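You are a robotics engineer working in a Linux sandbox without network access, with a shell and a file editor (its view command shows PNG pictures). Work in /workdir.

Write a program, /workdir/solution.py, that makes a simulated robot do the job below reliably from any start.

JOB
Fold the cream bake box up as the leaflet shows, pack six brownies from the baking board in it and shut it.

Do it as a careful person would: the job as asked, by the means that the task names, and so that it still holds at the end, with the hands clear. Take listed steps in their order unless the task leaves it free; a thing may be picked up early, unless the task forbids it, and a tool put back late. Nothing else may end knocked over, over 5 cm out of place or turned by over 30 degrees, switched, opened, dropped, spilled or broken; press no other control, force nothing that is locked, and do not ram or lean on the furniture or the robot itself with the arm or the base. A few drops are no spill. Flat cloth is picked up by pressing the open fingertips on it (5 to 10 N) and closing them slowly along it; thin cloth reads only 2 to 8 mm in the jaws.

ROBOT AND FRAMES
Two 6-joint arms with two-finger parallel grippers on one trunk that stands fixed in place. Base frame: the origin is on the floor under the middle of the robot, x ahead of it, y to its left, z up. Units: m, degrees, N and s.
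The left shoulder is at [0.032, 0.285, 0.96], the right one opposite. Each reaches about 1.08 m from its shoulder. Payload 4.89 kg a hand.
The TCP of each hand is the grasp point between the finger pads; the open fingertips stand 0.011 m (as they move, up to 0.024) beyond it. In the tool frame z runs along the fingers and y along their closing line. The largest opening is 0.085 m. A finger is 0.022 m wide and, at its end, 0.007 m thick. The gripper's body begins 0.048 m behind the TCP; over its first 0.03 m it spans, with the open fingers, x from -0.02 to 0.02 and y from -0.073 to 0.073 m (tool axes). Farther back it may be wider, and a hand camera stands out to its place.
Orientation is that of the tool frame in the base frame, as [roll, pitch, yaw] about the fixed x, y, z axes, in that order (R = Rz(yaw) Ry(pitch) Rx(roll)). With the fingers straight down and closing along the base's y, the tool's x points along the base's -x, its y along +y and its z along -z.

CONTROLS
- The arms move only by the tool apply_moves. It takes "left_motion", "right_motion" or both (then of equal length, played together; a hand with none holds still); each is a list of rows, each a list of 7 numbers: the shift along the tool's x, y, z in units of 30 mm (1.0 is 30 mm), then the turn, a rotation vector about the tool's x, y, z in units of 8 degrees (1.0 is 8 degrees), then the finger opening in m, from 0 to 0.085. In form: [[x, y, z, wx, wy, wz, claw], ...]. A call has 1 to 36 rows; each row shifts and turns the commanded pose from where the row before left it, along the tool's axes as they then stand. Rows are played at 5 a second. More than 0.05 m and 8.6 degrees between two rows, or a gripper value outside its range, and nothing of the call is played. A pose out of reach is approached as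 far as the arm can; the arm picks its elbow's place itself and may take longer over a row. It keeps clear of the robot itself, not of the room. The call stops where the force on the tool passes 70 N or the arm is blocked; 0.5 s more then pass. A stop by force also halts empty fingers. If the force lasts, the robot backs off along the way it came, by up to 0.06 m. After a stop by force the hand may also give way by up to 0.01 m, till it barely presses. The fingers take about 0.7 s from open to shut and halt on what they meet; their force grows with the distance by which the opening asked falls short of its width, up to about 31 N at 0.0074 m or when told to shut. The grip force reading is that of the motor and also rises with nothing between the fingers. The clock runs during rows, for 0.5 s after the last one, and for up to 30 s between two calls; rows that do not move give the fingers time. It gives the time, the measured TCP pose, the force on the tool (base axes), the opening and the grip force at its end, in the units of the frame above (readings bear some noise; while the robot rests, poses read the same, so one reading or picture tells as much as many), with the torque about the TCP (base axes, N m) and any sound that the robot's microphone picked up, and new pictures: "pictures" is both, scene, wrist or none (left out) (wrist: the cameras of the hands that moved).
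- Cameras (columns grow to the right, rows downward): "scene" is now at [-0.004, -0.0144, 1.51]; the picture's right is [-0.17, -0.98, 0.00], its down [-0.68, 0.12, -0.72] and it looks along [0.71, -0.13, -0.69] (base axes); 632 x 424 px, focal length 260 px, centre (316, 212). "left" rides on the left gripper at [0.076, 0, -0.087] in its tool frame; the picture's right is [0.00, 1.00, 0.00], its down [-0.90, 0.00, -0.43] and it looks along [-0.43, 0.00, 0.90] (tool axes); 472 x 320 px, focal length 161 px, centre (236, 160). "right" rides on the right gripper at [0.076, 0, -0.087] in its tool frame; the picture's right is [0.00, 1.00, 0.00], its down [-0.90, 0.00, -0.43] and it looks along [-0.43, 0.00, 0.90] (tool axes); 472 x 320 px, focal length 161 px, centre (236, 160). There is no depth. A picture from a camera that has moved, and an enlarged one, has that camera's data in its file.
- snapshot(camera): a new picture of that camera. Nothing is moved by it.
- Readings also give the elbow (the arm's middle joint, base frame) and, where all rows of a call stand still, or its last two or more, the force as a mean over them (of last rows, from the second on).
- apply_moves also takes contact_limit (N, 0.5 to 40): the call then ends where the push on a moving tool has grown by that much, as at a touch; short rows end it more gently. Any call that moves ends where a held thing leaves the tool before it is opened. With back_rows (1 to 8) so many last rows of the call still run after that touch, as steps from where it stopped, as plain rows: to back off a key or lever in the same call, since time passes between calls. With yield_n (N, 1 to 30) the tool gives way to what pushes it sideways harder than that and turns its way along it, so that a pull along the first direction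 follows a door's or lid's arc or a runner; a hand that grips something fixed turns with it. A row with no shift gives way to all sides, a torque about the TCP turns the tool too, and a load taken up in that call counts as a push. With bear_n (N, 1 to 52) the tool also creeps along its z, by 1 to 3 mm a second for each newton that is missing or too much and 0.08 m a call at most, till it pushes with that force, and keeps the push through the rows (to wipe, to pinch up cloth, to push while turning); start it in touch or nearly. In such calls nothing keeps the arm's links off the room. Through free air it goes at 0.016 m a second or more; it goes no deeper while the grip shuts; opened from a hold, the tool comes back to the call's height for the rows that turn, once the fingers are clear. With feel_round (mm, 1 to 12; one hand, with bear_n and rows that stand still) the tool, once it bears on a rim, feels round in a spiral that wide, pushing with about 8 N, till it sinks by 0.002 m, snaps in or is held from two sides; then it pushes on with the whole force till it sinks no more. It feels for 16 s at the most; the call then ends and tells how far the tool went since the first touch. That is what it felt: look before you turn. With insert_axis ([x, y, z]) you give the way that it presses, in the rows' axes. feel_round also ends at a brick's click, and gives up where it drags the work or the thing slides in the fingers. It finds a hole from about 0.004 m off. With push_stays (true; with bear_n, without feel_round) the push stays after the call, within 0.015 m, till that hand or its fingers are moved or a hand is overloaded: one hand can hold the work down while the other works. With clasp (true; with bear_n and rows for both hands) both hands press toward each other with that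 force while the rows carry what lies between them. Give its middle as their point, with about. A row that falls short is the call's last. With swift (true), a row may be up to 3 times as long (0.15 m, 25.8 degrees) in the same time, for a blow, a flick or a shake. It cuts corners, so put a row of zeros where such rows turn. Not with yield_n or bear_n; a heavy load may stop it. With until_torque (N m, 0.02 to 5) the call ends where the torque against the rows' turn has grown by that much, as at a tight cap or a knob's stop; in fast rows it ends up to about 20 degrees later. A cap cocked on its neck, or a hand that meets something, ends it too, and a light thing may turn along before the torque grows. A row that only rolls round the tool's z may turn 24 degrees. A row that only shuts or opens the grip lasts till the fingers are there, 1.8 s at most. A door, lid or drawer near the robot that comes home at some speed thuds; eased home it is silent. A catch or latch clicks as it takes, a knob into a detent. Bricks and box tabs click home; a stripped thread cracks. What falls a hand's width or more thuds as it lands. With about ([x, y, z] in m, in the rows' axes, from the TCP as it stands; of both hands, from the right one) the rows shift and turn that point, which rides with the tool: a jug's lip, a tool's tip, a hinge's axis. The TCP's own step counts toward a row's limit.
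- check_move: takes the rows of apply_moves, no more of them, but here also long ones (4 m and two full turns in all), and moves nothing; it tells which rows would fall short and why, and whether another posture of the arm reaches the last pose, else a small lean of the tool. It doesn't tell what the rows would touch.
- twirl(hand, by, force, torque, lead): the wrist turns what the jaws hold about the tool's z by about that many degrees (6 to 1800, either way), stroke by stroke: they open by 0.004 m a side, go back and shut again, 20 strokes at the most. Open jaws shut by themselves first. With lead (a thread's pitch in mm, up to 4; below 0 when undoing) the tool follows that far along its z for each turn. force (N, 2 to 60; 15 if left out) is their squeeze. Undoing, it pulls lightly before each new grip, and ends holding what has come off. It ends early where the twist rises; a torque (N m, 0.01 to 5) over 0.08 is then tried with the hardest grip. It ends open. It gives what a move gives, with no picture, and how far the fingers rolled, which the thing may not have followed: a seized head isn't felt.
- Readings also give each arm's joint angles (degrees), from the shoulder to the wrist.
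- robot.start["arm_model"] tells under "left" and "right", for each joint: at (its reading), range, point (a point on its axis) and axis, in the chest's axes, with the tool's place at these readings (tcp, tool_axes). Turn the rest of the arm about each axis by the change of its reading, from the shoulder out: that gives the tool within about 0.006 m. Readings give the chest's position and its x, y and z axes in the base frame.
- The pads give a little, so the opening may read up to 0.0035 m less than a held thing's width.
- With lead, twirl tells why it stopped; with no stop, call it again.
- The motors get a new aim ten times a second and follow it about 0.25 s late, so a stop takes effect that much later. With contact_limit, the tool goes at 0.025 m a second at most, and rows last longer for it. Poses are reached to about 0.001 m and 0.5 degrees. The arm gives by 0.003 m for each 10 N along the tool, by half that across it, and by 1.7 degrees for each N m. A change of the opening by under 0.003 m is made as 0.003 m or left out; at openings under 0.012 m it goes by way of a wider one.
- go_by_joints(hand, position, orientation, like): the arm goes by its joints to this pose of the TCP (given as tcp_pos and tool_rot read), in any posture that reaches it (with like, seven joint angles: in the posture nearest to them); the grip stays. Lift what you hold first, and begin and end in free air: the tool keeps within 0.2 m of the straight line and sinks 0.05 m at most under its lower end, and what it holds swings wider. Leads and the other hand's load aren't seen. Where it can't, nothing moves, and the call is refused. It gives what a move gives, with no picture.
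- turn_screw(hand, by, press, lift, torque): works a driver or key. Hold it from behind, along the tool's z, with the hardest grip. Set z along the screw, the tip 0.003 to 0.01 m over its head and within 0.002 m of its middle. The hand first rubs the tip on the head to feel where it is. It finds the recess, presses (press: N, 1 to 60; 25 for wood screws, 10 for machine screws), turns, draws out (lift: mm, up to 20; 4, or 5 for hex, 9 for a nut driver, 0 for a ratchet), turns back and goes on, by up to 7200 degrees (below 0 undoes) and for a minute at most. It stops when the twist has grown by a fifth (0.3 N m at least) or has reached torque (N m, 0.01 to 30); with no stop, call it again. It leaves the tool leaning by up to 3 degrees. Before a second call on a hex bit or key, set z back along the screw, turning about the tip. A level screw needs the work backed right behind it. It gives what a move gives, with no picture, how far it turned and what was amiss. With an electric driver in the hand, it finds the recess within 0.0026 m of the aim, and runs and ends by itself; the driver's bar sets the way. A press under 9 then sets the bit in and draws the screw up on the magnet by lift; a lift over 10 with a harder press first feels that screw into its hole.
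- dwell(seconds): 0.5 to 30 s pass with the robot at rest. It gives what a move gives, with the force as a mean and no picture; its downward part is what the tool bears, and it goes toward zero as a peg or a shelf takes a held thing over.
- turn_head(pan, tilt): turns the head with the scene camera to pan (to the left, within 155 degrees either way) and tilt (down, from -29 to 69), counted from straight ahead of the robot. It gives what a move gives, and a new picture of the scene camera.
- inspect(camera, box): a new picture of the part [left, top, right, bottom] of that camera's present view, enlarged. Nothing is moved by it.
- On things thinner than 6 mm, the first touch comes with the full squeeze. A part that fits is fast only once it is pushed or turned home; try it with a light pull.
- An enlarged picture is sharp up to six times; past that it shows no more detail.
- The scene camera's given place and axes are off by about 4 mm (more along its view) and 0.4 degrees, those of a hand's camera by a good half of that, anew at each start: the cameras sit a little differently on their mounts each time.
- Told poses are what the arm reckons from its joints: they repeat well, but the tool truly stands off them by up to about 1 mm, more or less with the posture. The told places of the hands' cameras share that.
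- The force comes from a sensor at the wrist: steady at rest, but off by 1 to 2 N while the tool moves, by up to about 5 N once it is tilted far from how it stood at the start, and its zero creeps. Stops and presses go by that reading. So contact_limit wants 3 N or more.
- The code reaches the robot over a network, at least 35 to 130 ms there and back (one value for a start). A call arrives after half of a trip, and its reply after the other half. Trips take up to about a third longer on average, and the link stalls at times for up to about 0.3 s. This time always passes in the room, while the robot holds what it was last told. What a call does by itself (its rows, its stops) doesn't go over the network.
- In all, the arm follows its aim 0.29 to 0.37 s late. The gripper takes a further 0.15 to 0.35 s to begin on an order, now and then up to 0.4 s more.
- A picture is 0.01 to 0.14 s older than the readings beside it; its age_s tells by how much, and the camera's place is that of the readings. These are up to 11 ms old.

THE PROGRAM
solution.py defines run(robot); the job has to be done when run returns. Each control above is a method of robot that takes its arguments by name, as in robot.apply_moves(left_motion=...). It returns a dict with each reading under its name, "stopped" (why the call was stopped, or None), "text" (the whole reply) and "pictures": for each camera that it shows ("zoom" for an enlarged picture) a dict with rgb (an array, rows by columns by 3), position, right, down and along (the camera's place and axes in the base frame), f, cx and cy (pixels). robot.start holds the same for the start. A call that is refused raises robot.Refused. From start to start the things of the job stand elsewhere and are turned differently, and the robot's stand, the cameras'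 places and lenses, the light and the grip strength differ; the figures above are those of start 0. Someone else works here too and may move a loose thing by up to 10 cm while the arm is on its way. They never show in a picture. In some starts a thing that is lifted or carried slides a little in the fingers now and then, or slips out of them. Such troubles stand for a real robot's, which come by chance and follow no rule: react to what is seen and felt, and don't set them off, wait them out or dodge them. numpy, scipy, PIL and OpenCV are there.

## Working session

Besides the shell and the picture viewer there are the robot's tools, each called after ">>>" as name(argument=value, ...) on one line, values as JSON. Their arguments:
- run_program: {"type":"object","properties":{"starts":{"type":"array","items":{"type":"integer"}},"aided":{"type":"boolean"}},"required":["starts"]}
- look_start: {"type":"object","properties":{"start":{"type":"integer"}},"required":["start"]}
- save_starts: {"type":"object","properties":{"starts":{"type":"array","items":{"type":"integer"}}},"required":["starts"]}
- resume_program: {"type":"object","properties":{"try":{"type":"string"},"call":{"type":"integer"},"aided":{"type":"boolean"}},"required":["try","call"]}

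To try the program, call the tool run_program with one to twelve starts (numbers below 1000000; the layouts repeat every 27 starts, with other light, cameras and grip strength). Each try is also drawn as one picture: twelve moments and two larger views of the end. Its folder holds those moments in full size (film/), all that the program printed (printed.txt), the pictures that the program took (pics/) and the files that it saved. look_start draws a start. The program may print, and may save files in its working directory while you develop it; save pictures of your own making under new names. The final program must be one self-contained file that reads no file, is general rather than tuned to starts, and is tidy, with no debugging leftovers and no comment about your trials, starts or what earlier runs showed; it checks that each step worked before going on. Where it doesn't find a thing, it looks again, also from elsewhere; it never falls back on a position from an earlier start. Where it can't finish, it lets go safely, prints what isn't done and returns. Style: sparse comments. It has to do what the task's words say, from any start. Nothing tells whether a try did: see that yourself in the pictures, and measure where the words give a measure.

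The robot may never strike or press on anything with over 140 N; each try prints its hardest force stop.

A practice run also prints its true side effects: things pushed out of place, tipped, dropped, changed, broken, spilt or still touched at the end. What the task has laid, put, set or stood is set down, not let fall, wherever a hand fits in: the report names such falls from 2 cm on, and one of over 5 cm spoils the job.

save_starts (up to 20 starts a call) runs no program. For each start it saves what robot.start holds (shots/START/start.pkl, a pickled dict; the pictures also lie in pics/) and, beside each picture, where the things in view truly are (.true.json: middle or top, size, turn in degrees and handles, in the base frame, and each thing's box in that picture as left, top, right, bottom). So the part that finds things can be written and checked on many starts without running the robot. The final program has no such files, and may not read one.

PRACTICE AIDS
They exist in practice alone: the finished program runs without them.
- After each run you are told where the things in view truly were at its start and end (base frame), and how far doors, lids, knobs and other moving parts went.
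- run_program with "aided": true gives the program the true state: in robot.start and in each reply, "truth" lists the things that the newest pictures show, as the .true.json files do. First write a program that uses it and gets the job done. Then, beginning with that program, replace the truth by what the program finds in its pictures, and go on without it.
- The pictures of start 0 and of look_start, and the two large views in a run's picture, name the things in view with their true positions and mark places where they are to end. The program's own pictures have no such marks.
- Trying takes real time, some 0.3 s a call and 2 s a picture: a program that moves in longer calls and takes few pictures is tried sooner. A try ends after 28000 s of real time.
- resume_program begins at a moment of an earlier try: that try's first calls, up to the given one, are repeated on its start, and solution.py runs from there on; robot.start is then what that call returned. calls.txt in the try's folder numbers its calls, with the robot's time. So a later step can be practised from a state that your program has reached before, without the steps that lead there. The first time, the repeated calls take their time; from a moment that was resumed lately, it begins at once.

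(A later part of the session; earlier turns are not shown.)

```bash
cd /workdir && cat src/e_job.py
```

```text
# ---------------------------------------------------------------- ways to make each fold
# Each gives (hand, stroke) pairs, the best first. A hand works on its own side of the box.

def either_way(stroke, toward):
    """The stroke with the hand camera on one side and on the other, the one facing `toward` first."""
    return sorted((stroke, [pose.rolled() for pose in stroke]), key=lambda way: -way[0].R[:, 0] @ toward)


def side_of(box, table, hand):
    """The sign of the box's x on this hand's side."""
    return 1 if SIDE[hand] * box.R[:, 0] @ table.R[:, 1] > 0 else -1


def pin_ways(box, table, hand, at):
    return [(hand, either_way(press_stroke(box, at, (table.R @ turn(UP, swing) @ Y * SIDE[hand]) @ box.R, tilt, 44, 16), UP)[0])
            for tilt, swing in ((25, 0), (35, 0), (35, 25 * SIDE[hand]), (35, -25 * SIDE[hand]))]


def first_side_ways(box, table, along, top):
    stroke = crease_stroke(box, (-86.5, along), -X, 51.5, top, 25)
    return [(hand, way) for hand in HANDS for way in either_way(stroke, -SIDE[hand] * table.R[:, 1])]


def crease_ways(box, table, s, *crease):
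    hand = max(HANDS, key=lambda hand: s * side_of(box, table, hand))
    return [(hand, way) for way in either_way(crease_stroke(box, *crease), -table.R[:, 0])]


def ear_ways(box, table, s, t):
    hand = max(HANDS, key=lambda hand: s * side_of(box, table, hand))
    return [(hand, way) for way in either_way(ear_stroke(box, s, t), -table.R[:, 0])]


def lift_ways(box, table, hinge, out, *lift):
    return [(hand, way) for rise in (42, 54) for hand in (RIGHT, LEFT)
            for way in either_way(lift_stroke(box, hinge, out, side_of(box, table, hand) * X, rise, *lift), -table.R[:, 0])]


def twist_ways(box, table, front):
    return [(hand, way) for hand in (RIGHT, LEFT) for lean in (20, 0)
            for way in either_way(twist_stroke(box, front, -lean * side_of(box, table, hand)), -box.R[:, 0])]


def roll_ways(box, table):
    return [(hand, way) for hand in (RIGHT, LEFT) for lean in (15, 0)
            for way in either_way(roll_stroke(box, -lean * side_of(box, table, hand)), -box.R[:, 0])]


# ---------------------------------------------------------------- the job

DEPTH = 378
SQUEEZE = 4.5
PACKED = {'z': TABLE + 3}
LOW, HIGH = TABLE + 42, TABLE + 67
TRAY_PIN, LID_PIN, LIFT_PIN = (0, 27, 3), (0, 208, 3), (0, -5, 3)
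SIDES = [('side', s) for s in (-1, 1)]
WINGS = [('wing', s) for s in (-1, 1)]
LID_RANGES = {'back': (10, 95), 'lid': (-10, 95), **dict.fromkeys(WINGS, (10, 95))}
EARS = [('ear', s, t) for s in (-1, 1) for t in (1, -1)]


def gap_to(points, state, size):
    return np.linalg.norm(np.maximum(np.abs(frame_of(state).local(points)[..., :2]) - vec(*size) / 2, 0), axis=-1).min()


def apart(a, b):
    """How far the box's far corners lie apart in two states."""
    return np.hypot(a['x'] - b['x'], a['y'] - b['y']) + 2.5 * abs(wrap(a['yaw'] - b['yaw']))


class Job:
    def __init__(self, robot):
        self.robot = robot
        self.hands = Hands(robot, self.clears)
        self.eyes = Eyes(robot, self.hands)
        self.box = {'x': 820.0, 'y': 120.0, 'z': TABLE, 'yaw': 0.0, **{hinge: 0.0 for hinge in CARD.hinges}}
        self.loose, self.former, self.unknown, self.close = set(), {}, {}, None
        self.table = self.board = self.pinned_at = None
        self.brownies, self.packed = [], []

    @property
    def frame(self):
        return frame_of(self.box)

    # ---- moving

    def clears(self, wrists):
        """Whether an arm's wrist joints keep clear of the table and of what lies on it."""
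        if not self.board:
            return wrists[:, 2].min() > TABLE + 120
        depth, _, height = self.table.local(wrists).T
        low = wrists[height < 115]
        return np.hypot(np.minimum(depth, 0), height).min() > 79 and (not len(low) or self.clearance(low) > 70)

    def raised(self, pose):
        return Pose(pose.p + UP * max(0, max(CARD.points(self.box)[:, 2].max() + 55, TABLE + 110) - pose.p[2]), pose.R, pose.gap)

    def park(self, *hands):
        hands = hands or [hand for hand in HANDS if hand not in self.hands.pressing]
        aim = self.hands.aim
        self.hands.go({hand: [self.raised(aim[hand]), REST[hand].opened(aim[hand].gap)] for hand in hands})

    def from_air(self, stroke):
        return [self.raised(stroke[0]), *stroke]

    def could(self, hand, stroke):
        return self.hands.could(hand, self.from_air(stroke))

    def route(self, hand, stroke):
        """A way through free air to the start of a stroke that the arm can then follow, or None."""
        aim, entry = self.hands.aim[hand], stroke[0]
        for detour in ([], [REST[hand].opened(entry.gap)]):
            route = [self.raised(aim), self.raised(aim).opened(entry.gap), *detour, self.raised(entry), entry]
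            if self.hands.can(hand, route + stroke[1:]):
                return route

    def reach(self, ways):
        """Go to the start of the first way that can be followed; returns its hand and the rest of its stroke."""
        for hand, stroke in ways:
            route = self.route(hand, stroke)
            if route:
                self.hands.go({hand: route})
                return hand, stroke[1:]
        raise Trouble('the place is out of reach')

    def approach(self, ways):
        """Like reach, and anew if the box has been moved meanwhile."""
        for _ in range(4):
            hand, stroke = self.reach(ways())
            if self.box_in_place():
                return hand, stroke
            self.park()
            self.look()
        raise Trouble('the box does not stay in place')

    def let_go(self):
        hands = self.hands
        hands.pressing, hands.laden = {}, None
        for hand in HANDS:
            aim = hands.aim[hand]
            if aim.p[2] < self.raised(aim).p[2]:
                loosened = aim.opened(max(aim.gap, 20) if hands.pose(hand).gap > aim.gap + 1.5 else aim.gap)
                hands.go({hand: slow(12, [loosened, loosened + aim.R[:, 2] * -45])})
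        self.park()

    def unpin(self):
        hands, self.hands.pressing = list(self.hands.pressing), {}
        for hand in hands:
            self.hands.go({hand: slow(15, [self.hands.aim[hand] + 30 * UP])})
        self.park()

    def teams(self, box, ways, at):
        """The ways for one hand to hold the card down at this place, each with a way for the other to make the fold."""
        for hand, stroke in ways(box):
            if self.could(hand, stroke):
                yield from ((pin, (hand, stroke)) for pin in pin_ways(box, self.table, OTHER[hand], at) if self.could(*pin))

    def pin(self, ways, at):
        """Hold the card down with one hand so that the other can fold it."""
        def pins():
            return (team[0] for team in self.teams(self.frame, ways, at)
                    if self.hands.allowed(*((hand, self.from_air(stroke)) for hand, stroke in team)))

        self.unpin()
        hand, (near, pressed) = self.approach(pins)
        self.hands.go({hand: [near]}, guard=7)
        free = self.hands.force(hand)[2]
        self.hands.go({hand: [pressed]})
        self.hands.pressing, self.pinned_at = {hand: pressed}, at
        if self.hands.force(hand)[2] - free < 12 or not self.box_in_place():
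            raise Trouble('the card is not held down')

    def fold(self, ways, at, *expected):
        """Make one stroke on the pinned card, then measure the hinges that it has moved."""
        def free_ways():
            return [(hand, stroke) for hand, stroke in ways(self.frame) if hand not in self.hands.pressing]

        if not (self.hands.pressing and self.pinned_at == at and any(self.route(*way) for way in free_ways())):
            self.pin(ways, at)
        hand, stroke = self.reach(free_ways())
        self.expect(*expected)
        self.hands.go({hand: stroke})
        self.park()
        self.look()

    def repeat(self, what, done, step, tries=4):
        """Do a step till it has worked."""
        for attempt in range(tries):
            if done():
                return
            try:
                step(attempt)
            except Trouble as trouble:
                print(f'{what}: {trouble}; trying again')
                self.let_go()
                self.look()
        if not done():
            raise Trouble(f'{what} did not work')

    # ---- looking

    def view(self, hand, point, roll, distance):
        """A picture from the hand's camera over a point, or None if it cannot get there."""
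        toward = unit((self.hands.arms[hand].points[0] - point) * (1, 1, 0))
        turns = [turn(np.cross(UP, toward), lean) @ turn(UP, roll) @ DOWN for lean in (0, 12, 24, 36)]
        sight = HAND_CAMERA + vec(-0.1, 0, 1) * distance
        try:
            self.reach([(hand, [Pose(point - R @ sight, R, 0)]) for R in turns])
        except Trouble:
            return None
        return self.eyes.snap(hand)

    def zoom(self, margin):
        return self.eyes.zoom(np.vstack(CARD.polygons(self.box)), margin)

    def from_above(self, at, distance):
        """One hand camera's picture of this place on the box, if either hand gets there."""
        self.unpin()
        picture = next(filter(None, (self.view(hand, self.frame.world(at), 0, distance) for hand in (RIGHT, LEFT))), None)
        self.park()
        return [picture] if picture else []

    def box_pictures(self):
        """Ever wider and other views of the box, each with the distance within which to search it."""
        near = self.from_above(self.close, 220) if self.close else []
        yield [self.zoom(30), *near], 0
        self.park()
        yield [self.zoom(130)], 130
        self.unpin()
        yield [self.zoom(320)], 320
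        yield [*self.from_above((0, 0, 0), 340), self.zoom(150)], 150

    def expect(self, angles, unknown, close=None):
        """Note where a stroke is to leave these hinges. The next look searches the unknown ones
        through their ranges, and sees the place `close` from near by."""
        self.former, self.unknown, self.close = {hinge: self.box[hinge] for hinge in angles}, unknown, close
        self.box.update(angles)
        self.loose.update(angles)

    def find_box(self, pictures, reach):
        guesses = [self.box, {**self.box, **self.former}] if self.former else [self.box]
        guesses += [search_card(guess, pictures[0], reach) for guess in guesses if reach]
        return max((locate_card(guess, pictures, self.loose, self.unknown) for guess in guesses),
                   key=lambda result: merit(result[0], pictures))

    def look(self):
        """Find the box and the angles of its hinges."""
        for pictures, reach in self.box_pictures():
            state, support = self.find_box(pictures, reach)
            if support > (0.7 if reach else 0.82):
                self.box, self.former, self.unknown, self.close = state, {}, {}, None
                return
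        raise Trouble('the box is not to be seen')

    def box_in_place(self):
        state, support = self.find_box([self.zoom(30)], 0)
        if support < 0.85:
            state, support = self.find_box([self.zoom(110)], 110)
        return support > 0.55 and apart(state, self.box) < 5

    def find_blank(self, mounts, pictures=()):
        """Fit the flat blank and these cameras' mounts to each other."""
        state, support = fit(CARD, card_look, self.box, [self.zoom(40), *pictures], {'x': 30, 'y': 30, 'yaw': 10},
                             (24, 18, 12, 8, 6, 4, 2.5, 2.5), mounts)
        if support > 0.75:
            self.box = state
        return support > 0.75

    def calibrate(self):
        """Find the blank and correct all three cameras on it."""
        mounts = [(self.eyes.mounts['scene'], vec(4, 4, 10, 0.4, 0.4, 0.4))]
        mounts += [(self.eyes.mounts[hand], vec(2.3, 2.3, 5, 0.25, 0.25, 0.25)) for hand in HANDS]
        pan, tilt = self.robot.start['head pan, tilt']
        for extra in (0, 0, 0, 20, -20):
            if extra:
                self.robot.turn_head(pan=pan + extra, tilt=tilt)
            for mount, _ in mounts:
                mount[:] = 0
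            self.box = search_card(self.box, self.eyes.snap('scene'), 320)
            if self.find_blank(mounts[:1]):
                pictures = []
                for hand, along in ((LEFT, 250), (RIGHT, -130)):
                    pictures += [self.view(hand, self.frame.world((0, along, 0)), *view) for view in ((-65, 300), (0, 170), (65, 300))]
                    self.park()
                if self.box_in_place() and self.find_blank(mounts, filter(None, pictures)):
                    return
        raise Trouble('the blank is not to be seen')

    def floor_at(self, point):
        if np.abs(self.frame.local(point)[:2]).max() < 86:
            return TABLE + 3
        return TABLE + 10 * (gap_to(point, self.board, (150, 250)) == 0)

    def find_goods(self):
        """Find the board and the brownies on it and around it."""
        self.park()
        wide = self.eyes.snap('scene')
        guesses = [self.board] if self.board else []
        guesses += [at_frame(self.box, self.table.child(200, along, 0)) for along in (-300, 300)]
        for guess in guesses:
            board, share = find_board(wide, guess, 260, self.box)
            if share > 0.45:
                picture = self.eyes.zoom(np.vstack(BOARD.polygons(board)), 110)
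                self.board, share = find_board(picture, board, 24, self.box)
                self.brownies = [state for state in find_brownies(picture, self.table, self.floor_at) if state['z'] != TABLE + 3]
                if share > 0.35:
                    return
        raise Trouble('the baking board is not to be seen')

    def survey(self):
        self.hands.go({hand: [REST[hand]] for hand in HANDS})
        self.hands.rest_joints = {hand: self.hands.joints(hand) for hand in HANDS}
        self.calibrate()
        rough, _ = find_table_edge(self.eyes.snap('scene'), Frame(self.box['x'] - 130, self.box['y'], TABLE, 0), 190, 60, 5)
        edge, clear = find_table_edge(self.eyes.zoom(rough.world([(0, -300, 0), (0, 300, 0)]), 40), rough, 10, 2, 1)
        if clear < 0.04:
            raise Trouble("the table's edge is not to be seen")
        self.table = edge.child(0, edge.local((600, 40, TABLE))[1], 0)
        self.find_goods()

    # ---- moving the box

    def clearance(self, points):
        return min([gap_to(points, self.board, (150, 250))] + [gap_to(points, state, (43, 52)) for state in self.brownies])

    def station(self, depth, yaw, folds=()):
        """A place along the table's edge that leaves room for the hands and lets them make these folds."""
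        outline = self.frame.local(CARD.points(self.box))
        ears = vec(*[(x, y, 0) for x in (-225, -180, 180, 225) for y in range(70, 190, 10)])
        places = [place for place in (self.table.child(depth, along, yaw) for along in range(-100, 500, 20))
                  if self.clearance(place.world(outline)) > 25
                  and (yaw > -45 or all(gap_to(place.world(ears), state, (43, 52)) > 0 for state in self.brownies))
                  and self.table.local(place.origin)[1] > self.table.local(frame_of(self.board).origin)[1]]
        best = -1, None
        for place in sorted(places, key=lambda place: abs(self.table.local(place.origin)[1]))[:16]:
            count = sum(bool(fold(place)) for fold in folds)
            if count > best[0]:
                best = count, place
            if count == len(folds):
                break
        if not best[1]:
            raise Trouble('there is no room for the box')
        return best[1]

    def way_to(self, goal):
        """The frames through which the box slides to goal, clear of the things on the table."""
        start, table = self.frame, self.table
        outline = start.local(CARD.points(self.box))[::3]
        a, b, swing = table.local(start.origin), table.local(goal.origin), wrap(goal.yaw - start.yaw)
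        deepest = max(DEPTH, table.local(start.world(outline))[:, 0].max())
        room = min(12, self.clearance(start.world(outline)))
        frames = []
        for t in span(0, 1, 1 / max(abs(swing) / 6, np.linalg.norm(b - a) / 20, 1)):
            (depth, along, _), yaw = a + (b - a) * t, start.yaw + swing * t - table.yaw
            depth -= max(0, table.local(table.child(depth, along, yaw).world(outline))[:, 0].max() - deepest)
            places = [table.child(depth, along + extra, yaw) for extra in range(0, 200, 4)]
            frames.append(next((place for place in places if self.clearance(place.world(outline)) >= room), places[0]))
        return frames

    def drag(self, goal):
        """Slide the flat blank under two fingertips."""
        def ways():
            frames = self.way_to(Frame(*goal.origin, self.box['yaw']))
            for tilt in (0, 15, 30):
                for hand in HANDS:
                    hover, near, pressed = press_stroke(self.frame, (10, 30, 3), -self.table.R[:, 0] @ self.frame.R, tilt, 70, 5)
                    slide = slow(12, [pressed + 1.05 * (frame.origin - self.frame.origin) for frame in frames])
                    yield from ((hand, way) for way in either_way([hover, near, pressed, *slide], -X))

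        hand, (near, *slide) = self.approach(ways)
        self.hands.go({hand: [near]}, guard=7)
        self.hands.go({hand: slide})
        self.box = at_frame(self.box, Frame(*goal.origin, self.box['yaw']))
        self.park()
        self.look()

    def carry(self, goal):
        """Pinch a side wall and slide the box to goal."""
        def ways():
            frames = [self.frame, *self.way_to(goal)]
            for lean in (0, 20, -20):
                for hand in HANDS:
                    for s in (s for s in (-1, 1) if self.box['side', s] > 60):
                        def grip(frame, gap, height=23):
                            return wall_grip(frame, s, 15, lean, gap, height)
                        stroke = [grip(frames[0], 36, 85), grip(frames[0], 36), *slow(25, [grip(frame, 0) for frame in frames]),
                                  grip(goal, 0), grip(goal, 30), grip(goal, 30, 85)]
                        yield from ((hand, way) for way in either_way(stroke, -X))

        hand, (down, pinch, *slide, release, up) = self.approach(ways)
        self.hands.go({hand: [down]}, guard=7)
        self.hands.go({hand: [pinch] * 2})
        if not 1 < self.hands.pose(hand).gap < 6:
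            raise Trouble('the wall is not between the fingers')
        self.hands.laden = hand
        self.hands.go({hand: slide})
        self.hands.laden = None
        self.box = at_frame(self.box, goal)
        self.hands.go({hand: [release, release, up]})
        self.park()
        self.look()

    def move_box(self, depth, yaw, folds=()):
        self.unpin()
        self.find_goods()
        goal = self.station(depth, yaw, folds)
        self.repeat('moving the box', lambda: apart(self.box, at_frame(self.box, goal)) < 12, lambda _: self.carry(goal))

    # ---- folding

    def can_fold(self, ways, at):
        return lambda box: any(self.teams(box, ways, at))

    def fold_side(self, s, ways, at):
        side, ears = ('side', s), [ear for ear in EARS if ear[1] == s]
        unknown = {side: (0, 120), **{ear: (-60, 10) for ear in ears}}
        self.repeat('folding a side', lambda: self.box[side] > 76,
                    lambda attempt: self.fold(ways(168 + 5 * attempt), at, {side: 85, **dict.fromkeys(ears, -28)}, unknown))

    def fold_first_side(self):
        def goal():
            along = 1.3 * wrap(self.box['yaw'] - self.table.yaw)
            depth, now, _ = self.table.local(self.frame.origin)
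            depth -= self.table.local(self.frame.world((-120, along, 0)))[0] + 34
            outline = self.frame.local(CARD.points(self.box))
            places = [self.table.child(depth, now + extra, self.box['yaw'] - self.table.yaw) for extra in sorted(range(-200, 201, 20), key=abs)]
            return along, next((place for place in places if self.clearance(place.world(outline)) > 12
                                and any(self.teams(place, lambda box: first_side_ways(box, self.table, along, 168), (30, along / 2, 3)))), self.frame)

        def overhangs():
            shift = self.table.local(self.frame.origin) - self.table.local(goal()[1].origin)
            return -14 < shift[0] < 10 and abs(shift[1]) < 10

        self.repeat('pulling the blank to the edge', overhangs, lambda _: self.drag(goal()[1]))
        along = goal()[0]
        self.fold_side(-1, lambda top: lambda box: first_side_ways(box, self.table, along, top), (30, along / 2, 3))

    def second_side_ways(self, top):
        return lambda box: crease_ways(box, self.table, 1, (86.5, -50), X, 51.5, top, 25)

    def ear_ways(self, ear):
        return lambda box: ear_ways(box, self.table, *ear[1:])

    def front_ways(self, box):
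        return lift_ways(box, self.table, (0, -91.5), -Y, 86.5, 30, 88, 0, 40)

    def fold_sides(self):
        self.fold_first_side()
        folds = [self.second_side_ways(168), *map(self.ear_ways, EARS), self.front_ways,
                 lambda box: twist_ways(box, self.table, 44), lambda box: roll_ways(box, self.table)]
        self.move_box(15, -90, [self.can_fold(ways, TRAY_PIN) for ways in folds])
        self.fold_side(1, self.second_side_ways, TRAY_PIN)

    def fold_ears(self):
        for ear in EARS:
            self.repeat('folding an ear', lambda: self.box[ear] > 78,
                        lambda _: self.fold(self.ear_ways(ear), TRAY_PIN, {ear: 92}, {ear: (-50, 130)}))

    def fold_front(self):
        def step(_):
            if self.box['front'] < 25:
                self.fold(self.front_ways, TRAY_PIN, {'front': 42}, {'front': (0, 80)})
            if self.box['top'] + self.box['inner'] < 35:
                self.fold(lambda box: twist_ways(box, self.table, self.box['front']), TRAY_PIN, {'front': 38, 'top': 49},
                          {'front': (10, 70), 'top': (0, 90)})
            rolled = {'front': 90, 'top': 80, 'inner': 100, **dict.fromkeys(SIDES + EARS, 90)}
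            self.fold(lambda box: roll_ways(box, self.table), TRAY_PIN, rolled,
                      {'front': (0, 100), 'inner': (0, 130), 'top': (0, 110)}, (0, -50, 50))

        self.repeat('rolling the front wall', lambda: self.box['front'] > 80, step, 6)

    def seat_front(self):
        def ways(stroke, *options):
            return lambda: [(hand, way) for option in options for hand in (RIGHT, LEFT)
                            for way in either_way(stroke(self.frame, *option), -self.table.R[:, 1])]

        def work(ways):
            hand, (near, *rest) = self.approach(ways)
            self.hands.go({hand: [near]}, guard=7)
            self.hands.go({hand: rest})
            self.park()

        def step(attempt):
            if attempt:
                work(ways(squeeze_stroke, *(((0, 45, -45)[attempt % 3], lean) for lean in (0, 15, -15))))
            work(ways(seat_stroke, (-X, 0), (-X, 15)))
            self.box.update(front=90, top=90, inner=90)
            self.loose -= {'front', 'top', 'inner'}
            self.look()

        self.move_box(150, 0)
        self.repeat('locking the front wall', lambda: self.hands.clicks >= 2 and self.box['top'] == 90, step, 5)

    def fold_lid_flaps(self):
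        def flap_ways(top):
            return lambda box: lift_ways(box, self.table, (0, 315.3), Y, 70, 27, top, 15, 70)

        def wing_ways(s, top):
            return lambda box: crease_ways(box, self.table, s, (s * 82.1, 277), s * X, 42.4, top, 1)

        folds = [self.can_fold(ways, LID_PIN) for ways in (flap_ways(165), wing_ways(-1, 95), wing_ways(1, 95))]
        self.move_box(245, 90, [*folds, self.can_fold(self.lid_ways, LIFT_PIN)])
        self.repeat("folding the lid's flap", lambda: self.box['flap'] > 84,
                    lambda attempt: self.fold(flap_ways(165 + 6 * attempt), LID_PIN, {'flap': 92}, {'flap': (0, 120)}))
        # The wings keep most of their spring: it is their rub on the side walls that holds the lid shut.
        for wing in WINGS:
            self.repeat('folding a wing', lambda: self.box[wing] > 33,
                        lambda _: self.fold(wing_ways(wing[1], 95), LID_PIN, {wing: 46}, {wing: (0, 90)}))

    def lid_ways(self, box, hands=(RIGHT, LEFT), top=66, rises=(42, 55), start=-5):
        return [(hand, way) for rise in rises for hand in hands for way in either_way(
            crease_stroke(box, (25 * side_of(box, self.table, hand), 91.5), Y, 223, top, 25, rise, start),
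            SIDE[hand] * self.table.R[:, 1])]

    def raise_lid(self):
        unknown = {'back': (0, 60), 'lid': (-10, 20)}
        self.repeat('raising the lid', lambda: self.box['back'] + self.box['lid'] > 12,
                    lambda _: self.fold(self.lid_ways, LIFT_PIN, {'back': 22, 'lid': 0}, unknown))
```

```bash
cd /workdir && cat src/f_pack.py dbg.py
```

```text
    # ---- packing

    def in_box(self):
        return [at_frame(PACKED, self.frame.child(*place)) for place in self.packed]

    def find_packed(self):
        """Make sure of the brownies in the box, and find any that have strayed into it or beside it."""
        def shows(brownie):
            top = top_of(brownie)
            top = top[CARD.first_hit(self.box, picture.eye, top)[0] > 1]
            return len(top) < 10 or picture.read(picture.brown, top).mean() > 0.45

        picture = self.eyes.zoom(self.frame.world([(x, y, 0) for x, y in rectangle(-90, 90, -90, 90)]), 90)
        self.packed = [place for place, brownie in zip(self.packed, self.in_box()) if shows(brownie)]
        for brownie in self.in_box():
            picture.strike_out(brownie)
        for state in find_brownies(picture, self.table, self.floor_at):
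            if state['z'] == PACKED['z']:
                self.packed.append((*self.frame.local(frame_of(state).origin)[:2], state['yaw'] - self.box['yaw']))
            else:
                self.brownies = distinct([*self.brownies, state])

    def slots(self, across, others):
        """The next free place in each half of the box for a brownie that is held across this width."""
        box, length, slots = self.frame, 95 - across, []
        taken = np.vstack([*map(BROWNIE.points, others), box.world([(0, 200, 0)])])
        for s in (1, -1):
            later = max(0, 2 - sum(s * box.local(frame_of(state).origin)[0] > 0 for state in others if state['z'] == TABLE + 3))
            places = ((y, box.child(s * (across / 2 + 6.5), y + length / 2, -90), room) for room in range(9, 3, -1)
                      for y in range(room - 83, 88 - room - length - later * (43 + room)))
            slots += itertools.islice(((y, place) for y, place, room in places
                                       if gap_to(taken, at_frame(self.box, place), (length, across)) >= room), 1)
        return [Frame(*place.origin[:2], TABLE + 3, place.yaw) for _, place in sorted(slots, key=lambda slot: slot[0])]

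    def descent(self, take):
        return [self.raised(take + unit(take.p * (1, 1, 0)) * -60), take + 50 * UP]

    def ferry(self, start, end, lean, across):
        """The poses that carry a brownie: low over the table, higher only where the box's wall is near."""
        poses, swing = [], end.yaw - start.yaw
        for t in np.linspace(0, 1, 2 + int(max(np.linalg.norm(end.origin - start.origin) / 25, abs(swing) / 8))):
            x, y, _ = start.origin + (end.origin - start.origin) * t
            near = gap_to(vec(x, y, 0), self.box, (176, 186)) < 75
            poses.append(brownie_grip(Frame(x, y, HIGH if near else LOW, start.yaw + swing * t), lean, across - SQUEEZE))
        return poses

    def packing_way(self, brownie):
        """The hand, the grip's frames on the brownie and in the box, its lean and its width; None if there is no way."""
        others = [state for state in self.brownies + self.in_box() if state is not brownie]
        things = np.vstack([CARD.points(self.box), *map(BROWNIE.points, others)])
        for across, extra in ((52, 0), (43, 90)):
            slots = self.slots(across, others)
            for slot, lean, hand, spin, flip in itertools.product(slots, (12, 0, 20, 27), (RIGHT, LEFT), (0, 180), (0, -1, 1)):
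                end, lean = slot.child(0, 0, spin), lean * cos(spin)
                start = Frame(*frame_of(brownie).origin, end.yaw + wrap(brownie['yaw'] + extra - end.yaw, 180) + 180 * flip)
                take, put = brownie_grip(start, lean, across + 14), brownie_grip(end, lean, across + 4)
                if abs(start.yaw - end.yaw) < 200 and min(hand_gap(take, things), hand_gap(put, things)) > 0.5:
                    path = [*self.descent(take), take, *self.ferry(start, end, lean, across), put, self.raised(put)]
                    if self.hands.could(hand, path):
                        return hand, start, end, lean, across

    def hover_over(self, brownie):
        """Bring a hand over the brownie and look closely; returns the way to pack it."""
        for _ in range(3):
            way = self.packing_way(brownie)
            if not way:
                raise Trouble('there is no way to take a brownie into the box')
            hand, start, end, lean, across = way
            self.park(OTHER[hand])
            _, hover = self.reach([(hand, self.descent(brownie_grip(start, lean, across + 14)))])
            self.hands.go({hand: hover})
            seen = fit_brownie(brownie, self.eyes.snap(hand), 15)
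            if not seen:
                raise Trouble('the brownie is not where it was')
            shift, swing = np.hypot(seen['x'] - brownie['x'], seen['y'] - brownie['y']), wrap(seen['yaw'] - brownie['yaw'], 180)
            brownie.update(seen)
            if shift < 7 and abs(swing) < 12:
                return hand, Frame(*frame_of(seen).origin, start.yaw + swing), end, lean, across
        raise Trouble('the brownie does not stay in place')

    def set_down(self, hand, spot, lean, across):
        """Lower the held brownie onto the spot, and let go."""
        hands, down = self.hands, brownie_grip(spot, lean, across - SQUEEZE) + 1.5 * UP
        try:
            hands.go({hand: slow(10, [down])}, guard=4)
        except Trouble:
            if hands.pose(hand).p[2] > down.p[2] + 10:
                raise
        release = brownie_grip(spot, lean, across + 4) + (hands.aim[hand].p - down.p)
        hands.go({hand: [release, release, *slow(15, [release + 62 * UP])]})

    def pack_one(self, brownie):
        hands = self.hands
        hand, start, end, lean, across = self.hover_over(brownie)
        take, path = brownie_grip(start, lean, across + 14), self.ferry(start, end, lean, across)
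        hands.go({hand: [take + 28 * UP]})
        hands.go({hand: [take]}, guard=4)
        hands.go({hand: [brownie_grip(start, lean, across - SQUEEZE)] * 2})
        guess = at_frame({'z': HIGH}, end.child(0, 0, 90 * (across < 50)))
        try:
            hands.go({hand: [*slow(12, path[:1]), *slow(30, path[1:])]})
            held = settle_brownie(guess, self.eyes.snap(hand), {'x': 5, 'y': 5, 'yaw': 1})
            if not held:
                raise Slipped('the brownie is not in the fingers')
            if not self.box_in_place():
                raise Trouble('the box has been moved')
            slid = end.local(frame_of(held).origin)[0]
            spot = end.child(np.clip(slid, -2, 2) - slid, 0, 0)
            hands.go({hand: [path[-1] + (spot.origin - end.origin)]})
            self.set_down(hand, spot, lean, across)
        except Trouble as trouble:
            if not isinstance(trouble, Slipped):
                hands.go({hand: slow(30, path[::-1])})
                self.set_down(hand, start, lean, across)
            raise
        self.packed.append((*self.frame.local(end.origin)[:2], guess['yaw'] - self.box['yaw']))

    def pack(self):
        def all_packed():
            self.find_goods()
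            self.find_packed()
            return len(self.packed) >= 6

        def step(_):
            far_first = sorted(self.brownies, key=lambda state: -np.hypot(state['x'], state['y'] + 420))
            brownie = next(filter(self.packing_way, far_first), None)
            if not brownie:
                raise Trouble('no brownie that can be packed is to be seen')
            self.pack_one(brownie)

        self.move_box(125, 90)
        self.repeat('packing', all_packed, step, 14)

    # ---- shutting

    def bend_back_wall(self, _):
        """Crease the back wall upright while the box is held down by a side wall."""
        def ways(hand):
            start = self.box['back'] + self.box['lid'] * 0.75 - 6
            return lambda box: self.lid_ways(box, [hand], 101, (55, 68), start)

        def rim(hand):
            return -86.5 * side_of(self.frame, self.table, hand), -45, 53

        hand = next((hand for hand in (RIGHT, LEFT) if any(self.teams(self.frame, ways(hand), rim(hand)))), RIGHT)
        self.fold(ways(hand), rim(hand), {'back': 45, 'lid': 3}, {'back': (10, 75), 'lid': (-10, 30)})
        self.unpin()

    def tuck_wings(self, _):
        """Both hands press the wings in and draw the lid over by them, till they are inside the side walls."""
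        strokes = {}
        for hand in HANDS:
            stroke = wing_stroke(self.frame, side_of(self.frame, self.table, hand), self.box['back'], self.box['lid'],
                                 min(self.box[wing] for wing in WINGS))
            _, strokes[hand] = self.reach([(hand, stroke)])
        if not self.box_in_place():
            raise Trouble('the box has been moved')
        self.expect({'back': 90, 'lid': 60, **dict.fromkeys(WINGS, 88)}, LID_RANGES)
        self.hands.go(strokes)
        self.park()
        self.look()

    def press_lid(self, _):
        """One hand pushes the lid down while the other steers its flap in behind the front wall."""
        def steer_ways(hand):
            s = side_of(self.frame, self.table, hand)
            return [(hand, way) for lean in (0.3, 0.15)
                    for way in either_way(steer_stroke(self.frame, s, lean, self.box['flap']), -self.table.R[:, 0])]

        def push_ways():
            return [(hand, way) for hand in (RIGHT, LEFT) if any(self.could(*way) for way in steer_ways(OTHER[hand]))
                    for way in either_way(push_stroke(self.frame, side_of(self.frame, self.table, hand), min(self.box['lid'], 70)),
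                                          -self.table.R[:, 0])]

        pusher, (touch, first, *lower) = self.approach(push_ways)
        self.hands.go({pusher: [touch, first]})
        self.hands.pressing = {pusher: first}
        guide, steer = self.reach(steer_ways(OTHER[pusher]))
        self.hands.go({guide: steer[:3]})
        self.hands.go({guide: steer[3:6], pusher: lower[:3]})
        self.hands.pressing = {pusher: lower[2]}
        self.hands.go({guide: steer[6:]})
        self.hands.pressing = {}
        self.expect({'back': 90, 'lid': 91, 'flap': 90}, {**LID_RANGES, 'flap': (50, 110)}, (0, -130, 50))
        self.hands.go({pusher: [*lower[3:], *lower[-1:] * 25, lower[-1] + 30 * UP]})
        self.park()
        self.robot.dwell(seconds=5)
        self.look()

    def shut(self):
        self.repeat('bending the back wall', lambda: self.box['back'] > 33, self.bend_back_wall)
        self.repeat('tucking the wings in', lambda: self.box['back'] > 80 and min(self.box[wing] for wing in WINGS) > 68, self.tuck_wings)
        self.repeat('shutting the lid', lambda: self.box['back'] + self.box['lid'] > 174, self.press_lid)


def run(robot):
    job = Job(robot)
    steps = [('find the blank and the brownies', job.survey), ('fold the sides up', job.fold_sides),
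             ('fold the ears in', job.fold_ears), ('roll the front wall', job.fold_front),
             ('lock the front wall', job.seat_front), ("fold the lid's flap and wings", job.fold_lid_flaps),
             ('raise the lid', job.raise_lid), ('pack the brownies', job.pack), ('shut the box', job.shut)]
    for k, (name, step) in enumerate(steps):
        try:
            step()
        except (Trouble, robot.Refused) as trouble:
            print(f'Stopped: {trouble}. Not done: {", ".join(name for name, _ in steps[k:])}.')
            job.let_go()
            return
    print('The box is folded, packed with six brownies and shut.')


# ======== development layer
import builtins,time,traceback
np.set_printoptions(legacy='1.25')
np.set_printoptions(suppress=True,precision=1,linewidth=200)
T0=time.time()
def print(*a):
    with open('log.txt','a') as f: builtins.print(*a,file=f)
NAMES={'front wall':'front','wall top':'top','inner wall':'inner','back wall':'back','lid':'lid','lid flap':'flap'}
for w,s_ in(('left',-1),('right',1)): NAMES.update({f'{w} side':('side',s_),f'{w} lid wing':('wing',s_),f'{w} back ear':('ear',s_,1),f'{w} front ear':('ear',s_,-1)})
def short(h): return h if isinstance(h,str) else h[0][0]+'LR'[h[1]>0]+('' if len(h)<3 else 'fb'[h[2]>0])
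def true_state(truth):
    T={t['name'][15:]:t for t in truth or [] if t['name'].startswith('cream')}
    out={NAMES[k]:t['now'] for k,t in T.items() if 'now' in t}
    M={'left side':(-86.5,0),'right side':(86.5,0),'back wall':(0,91.5),'front wall':(0,-91.5)}
    if abs(out.get('back',9))<1:
        M['lid']=(0,142.7)
        if abs(out.get('lid',9))<1: M.update({'lid flap':(0,315.3),'left lid wing':(-82.1,229.5),'right lid wing':(82.1,229.5)})
    a=[M[k] for k in M if k in T]; b=[T[k]['pivot'][:2] for k in M if k in T]
    if '' in T: a.append((0,0)); b.append(T['']['centre'][:2])
    if len(a)>1:
        a=np.array(a)@[1,1j]; b=np.array(b)@[1000,1000j]
        w=np.sum((b-b.mean())*np.conj(a-a.mean())); w/=abs(w); o=b.mean()-w*a.mean()
        out.update(x=o.real,y=o.imag,yaw=np.degrees(np.angle(w)))
    return out
class Spy:
    def __init__(s,robot): s._r=robot; s.start=dict(robot.start); s.Refused=robot.Refused; s.n=RESUME['n'] if RESUME else 0; s.truth=None; s.t=0; s.last=None
    def __getattr__(s,name):
        def call(**k):
            s.n+=1; r=getattr(s._r,name)(**k)
            if name=='apply_moves' and s.truth and not any(f.name in('view','from_above') for f in traceback.extract_stack()): s.truth=None
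            if r.get('truth') is not None and r.get('pictures'): s.truth=list({t['name'] if t['name']!='brownie' else str(np.round(t['centre'],2)):t for t in (s.truth or [])+r['truth']}.values())
            if r.get('pictures'): s.last=list(r['pictures'].values())[0]
            s.t=r.get('time_s',s.t)
            if name=='check_move':
                if 'every row' not in r['text']: print(f'   #{s.n} check',' '.join(r['text'].split())[:170])
            elif name=='apply_moves':
                extra=[l for l in r['text'].split('\n') if not l.startswith(('time_s','left_','right_','chest','head','left joints','right joints','stops so far'))]
                extra=[l for l in extra if not l.startswith('hardest press')]
                if any('arm' in l for l in extra): extra.append(str({h[0]:r[h+'_joint angles'] for h in HANDS}))
                if extra: print(f'   #{s.n} !',' | '.join(extra).replace('; the commanded pose is now the measured one','').replace('the held thing left the tool','left')[:330])
                F={h[0]:np.round(r[h+'_wrist_force']).astype(int).tolist() for h in HANDS if h+'_motion' in k and np.linalg.norm(r[h+'_wrist_force'])>6 and h not in JOB.hands.pressing}
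                if F and VERBOSE: print(f'   #{s.n} force',F)
                if TRACE and min(r[h+'_tcp_pos'][2] for h in HANDS if h+'_motion' in k and h not in JOB.hands.pressing or h+'_motion' in k and len(k)==1)<TRACE_Z and len(list(k.values())[0])>2 and TRACE_IF(): s.peek(r,k)
            return r
        return call
    def peek(s,r,k):
        T={}; ims=[]
        for cam in TRACE_CAMS:
            s.n+=1
            if cam=='scene':
                px=JOB.eyes.wide.project(JOB.frame.world((0,TRACE_AT,50))); q=s._r.inspect(camera='scene',box=[int(v) for v in(*np.maximum(px-(66,50),0),*np.minimum(px+(66,50),(632,424)))])
            else: q=s._r.snapshot(camera=next(h for h in HANDS if h+'_motion' in k and (h not in JOB.hands.pressing or len(k)==1)) if cam=='hand' else cam)
            T.update(true_state(q.get('truth'))); im=list(q['pictures'].values())[0]['rgb']
            cv2.imwrite(f'peek_{s.n:03d}.jpg',cv2.putText(cv2.resize(im[:,:,::-1],(400,300)),str(s.n),(5,20),0,.6,(0,255,255),2))
        print(f'    peek#{s.n}',' '.join(f"{short(h)}={v:.0f}" for h,v in T.items() if h in (*TRACE,'x','y')),{h[0]:(JOB.frame.local(vec(*r[h+'_tcp_pos'])*1000).round().astype(int).tolist(),np.round(r[h+'_wrist_force']@JOB.frame.R).astype(int).tolist(),round(r[h+'_finger_gap']*1000)) for h in HANDS if h+'_motion' in k})
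TRACE_IN=None
_rep=Job.repeat
TRIES=None
def repeat(j,what,done,step,tries=4): return _rep(j,what,done,step,TRIES or tries)
Job.repeat=repeat
def TRACE_IF(): return not TRACE_IN or any(f.name in TRACE_IN for f in traceback.extract_stack()) and not any(f.name in('reach','park','pin','unpin','carry') for f in traceback.extract_stack())
_go=Hands.go
def go(h,paths,guard=None):
    global ROWS
    ROWS=TRACE_ROWS if TRACE and TRACE_IF() else 36
    try: return _go(h,paths,guard)
    finally: ROWS=36
Hands.go=go; TRACE_ROWS=8
TRACE=None; TRACE_Z=1.0; TRACE_CAMS=['scene']; TRACE_AT=50
def compare(state,support):
    t=true_state(JOB.robot.truth); o=''
    if 'x' in t:
        e=frame_of({**t,'z':TABLE}).local(frame_of(state).origin); o=f"e=({e[0]:.1f},{e[1]:.1f},{wrap(state['yaw']-t['yaw']):.1f})"
    o+=f' sup={support:.2f}'
    for h in CARD.hinges:
        if h in JOB.loose or abs(t.get(h,state[h])-state[h])>4: o+=f" {short(h)}={state[h]:.0f}"+(f"/{t[h]:.0f}" if h in t else '')
    return o
_find=Job.find_box
def find_box(j,pictures,reach):
    guess=dict(j.box); former=dict(j.former); t0=time.process_time()
    state,support=_find(j,pictures,reach)
    who=traceback.extract_stack()[-2].name
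    text=compare(state,support)
    if who=='box_in_place': text=' '.join(text.split()[:2])+f' d={apart(state,guess):.1f}'
    print(f'  #{j.robot.n} t={j.robot.t:.0f} {"here" if who=="box_in_place" else who}{reach or ""}',text)
    DUMP.append(dict(n=j.robot.n,guess=guess,guesses=[guess]+[{**guess,**former}]*bool(former),loose=list(j.loose),unknown=dict(j.unknown),state=dict(state),truth=true_state(j.robot.truth),
        mounts={k:v.copy() for k,v in j.eyes.mounts.items()},pics=[(p.n,p.camera,p.solids) for p in pictures],reach=reach))
    return state,support
Job.find_box=find_box
_pic=Eyes.picture
def picture(e,data,camera):
    p=_pic(e,data,camera); p.n=e.robot.n; p.camera=camera; p.solids=[x.astype(np.float32) for h in HANDS for x in e.hands.solids(h)]; return p
Eyes.picture=picture
_blank=Job.find_blank
def find_blank(j,mounts,pictures=()):
    ok=_blank(j,mounts,pictures); print(f'  #{j.robot.n} blank',ok,compare(j.box,0)[:22],*(m for m,_ in mounts)); return ok
Job.find_blank=find_blank
DUMP=[]
_fb=fit_brownie
def fit_brownie(guess,picture,reach): return _told(_fb(guess,picture,reach),guess)
_sb=settle_brownie
def settle_brownie(guess,picture,slack): return _told(_sb(guess,picture,slack),guess)
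def _told(o,guess):
    who=traceback.extract_stack()[-3].name
    if who in('hover_over','pack_one'):
        t=[b for b in JOB.robot.truth or [] if b['name']=='brownie']; t=min(t,key=lambda b:np.hypot(b['centre'][0]*1000-guess['x'],b['centre'][1]*1000-guess['y'])) if t else None
        print(f'  #{JOB.robot.n} {who}',o and f"d=({o['x']-guess['x']:.1f},{o['y']-guess['y']:.1f},{wrap(o['yaw']-guess['yaw'],180):.0f}) sup={o['support']:.2f}",t and berr(o or guess,t))
        if not o or SAVE: cv2.imwrite(f'fb_{JOB.robot.n:03d}.png',JOB.robot.last['rgb'][:,:,::-1])
    return o
SAVE=False; LETGO=True
def berr(o,t): return f"err=({o['x']-t['centre'][0]*1000:.1f},{o['y']-t['centre'][1]*1000:.1f},z{o['z']+11.3-t['centre'][2]*1000:.0f},{wrap(o['yaw']-t['yaw'],180):.0f})"
_fp=Job.find_packed
def find_packed(j):
    _fp(j); L=lambda p:'(%.0f,%.0f)'%tuple(j.frame.local(p)[:2])
    t=[vec(*b['centre'])*1000 for b in j.robot.truth or [] if b['name']=='brownie']
    print(f'  #{j.robot.n} t={j.robot.t:.0f} out={len(j.brownies)} in',' '.join('(%.0f,%.0f)%.0f'%(x,y,wrap(a+90,180)) for x,y,a in j.packed),'true',' '.join(L(p)+(f'z{p[2]:.0f}' if p[2]>757 else '') for p in t if np.abs(j.frame.local(p)[:2]).max()<100))
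    cv2.imwrite(f'packed_{j.robot.n:03d}.png',j.robot.last['rgb'][:,:,::-1])
Job.find_packed=find_packed
def snapshot_state(j,k):
    r=lambda d:{a:round(float(b),2) for a,b in d.items()}
    return dict(k=k,n=j.robot.n,box=r(j.box),loose=list(j.loose),table=[*j.table.origin.tolist(),float(j.table.yaw)],board=r(j.board),brownies=[r(b) for b in j.brownies],
        mounts={a:b.tolist() for a,b in j.eyes.mounts.items()},clicks=j.hands.clicks,rest={h:q.tolist() for h,q in j.hands.rest_joints.items()},model=j.robot.start['arm_model'],
        gaps={h:j.hands.aim[h].gap for h in HANDS},
        pressing={h:(q.p.tolist(),q.R.tolist(),q.gap,q.pace,j.pinned_at) for h,q in j.hands.pressing.items()},extra={a:getattr(j,a) for a in('packed',) if hasattr(j,a)})
def run(robot):
    global JOB
    import pickle
    robot=Spy(robot)
    if RESUME:
        robot.start['arm_model']=RESUME['model']
        if 'left_tcp_pos' not in robot.start: robot.start.update(robot.dwell(seconds=.5))
    j=JOB=Job(robot); first=0
    if RESUME:
        R=RESUME; j.box=R['box']; j.loose=set(R['loose']); j.table=Frame(*R['table']); j.board=R['board']; j.brownies=R['brownies']; j.hands.clicks=R['clicks']; first=R['k']
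        j.hands.rest_joints={h:np.array(q) for h,q in R['rest'].items()}
        for a,b in R['mounts'].items(): j.eyes.mounts[a][:]=b
        for h in HANDS: j.hands.aim[h].gap=R['gaps'][h]
        for h,(p,RR,g,pace,at) in R.get('pressing',{}).items(): j.hands.pressing[h]=j.hands.aim[h]=Pose(p,np.array(RR),g,pace); j.pinned_at=at if isinstance(at,tuple) else tuple(j.frame.local(at).round())
        j.packed=[tuple(p) if not isinstance(p,dict) else (*j.frame.local(frame_of(p).origin)[:2],p['yaw']-j.box['yaw']) for p in R.get('extra',{}).get('packed',[])]
        j.eyes.snap('scene')
    steps='survey fold_sides fold_ears fold_front seat_front fold_lid_flaps raise_lid pack shut'.split()
    for k,name in list(enumerate(steps))[first:LAST]:
        if k:
            with open('states.txt','a') as f: builtins.print(repr(snapshot_state(j,k)),file=f)
        print(f'== {k} {name} #{robot.n} t={robot.t:.0f} real={time.time()-T0:.0f}')
        try: getattr(j,name)()
        except Exception as e:
            print('STOP',name,repr(e))
            if not isinstance(e,Trouble): print(traceback.format_exc()[-900:])
            elif LETGO: j.let_go()
            break
        if k==0: print('  table',j.table.origin,round(j.table.yaw,1),j.frame.origin,len(j.brownies))
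    else:
        if LAST and LAST<9:
            with open('states.txt','a') as f: builtins.print(repr(snapshot_state(j,LAST)),file=f)
    pickle.dump(DUMP,open('dump.pkl','wb'))
    print(f'== end #{robot.n} t={robot.t:.0f} real={time.time()-T0:.0f}')
```

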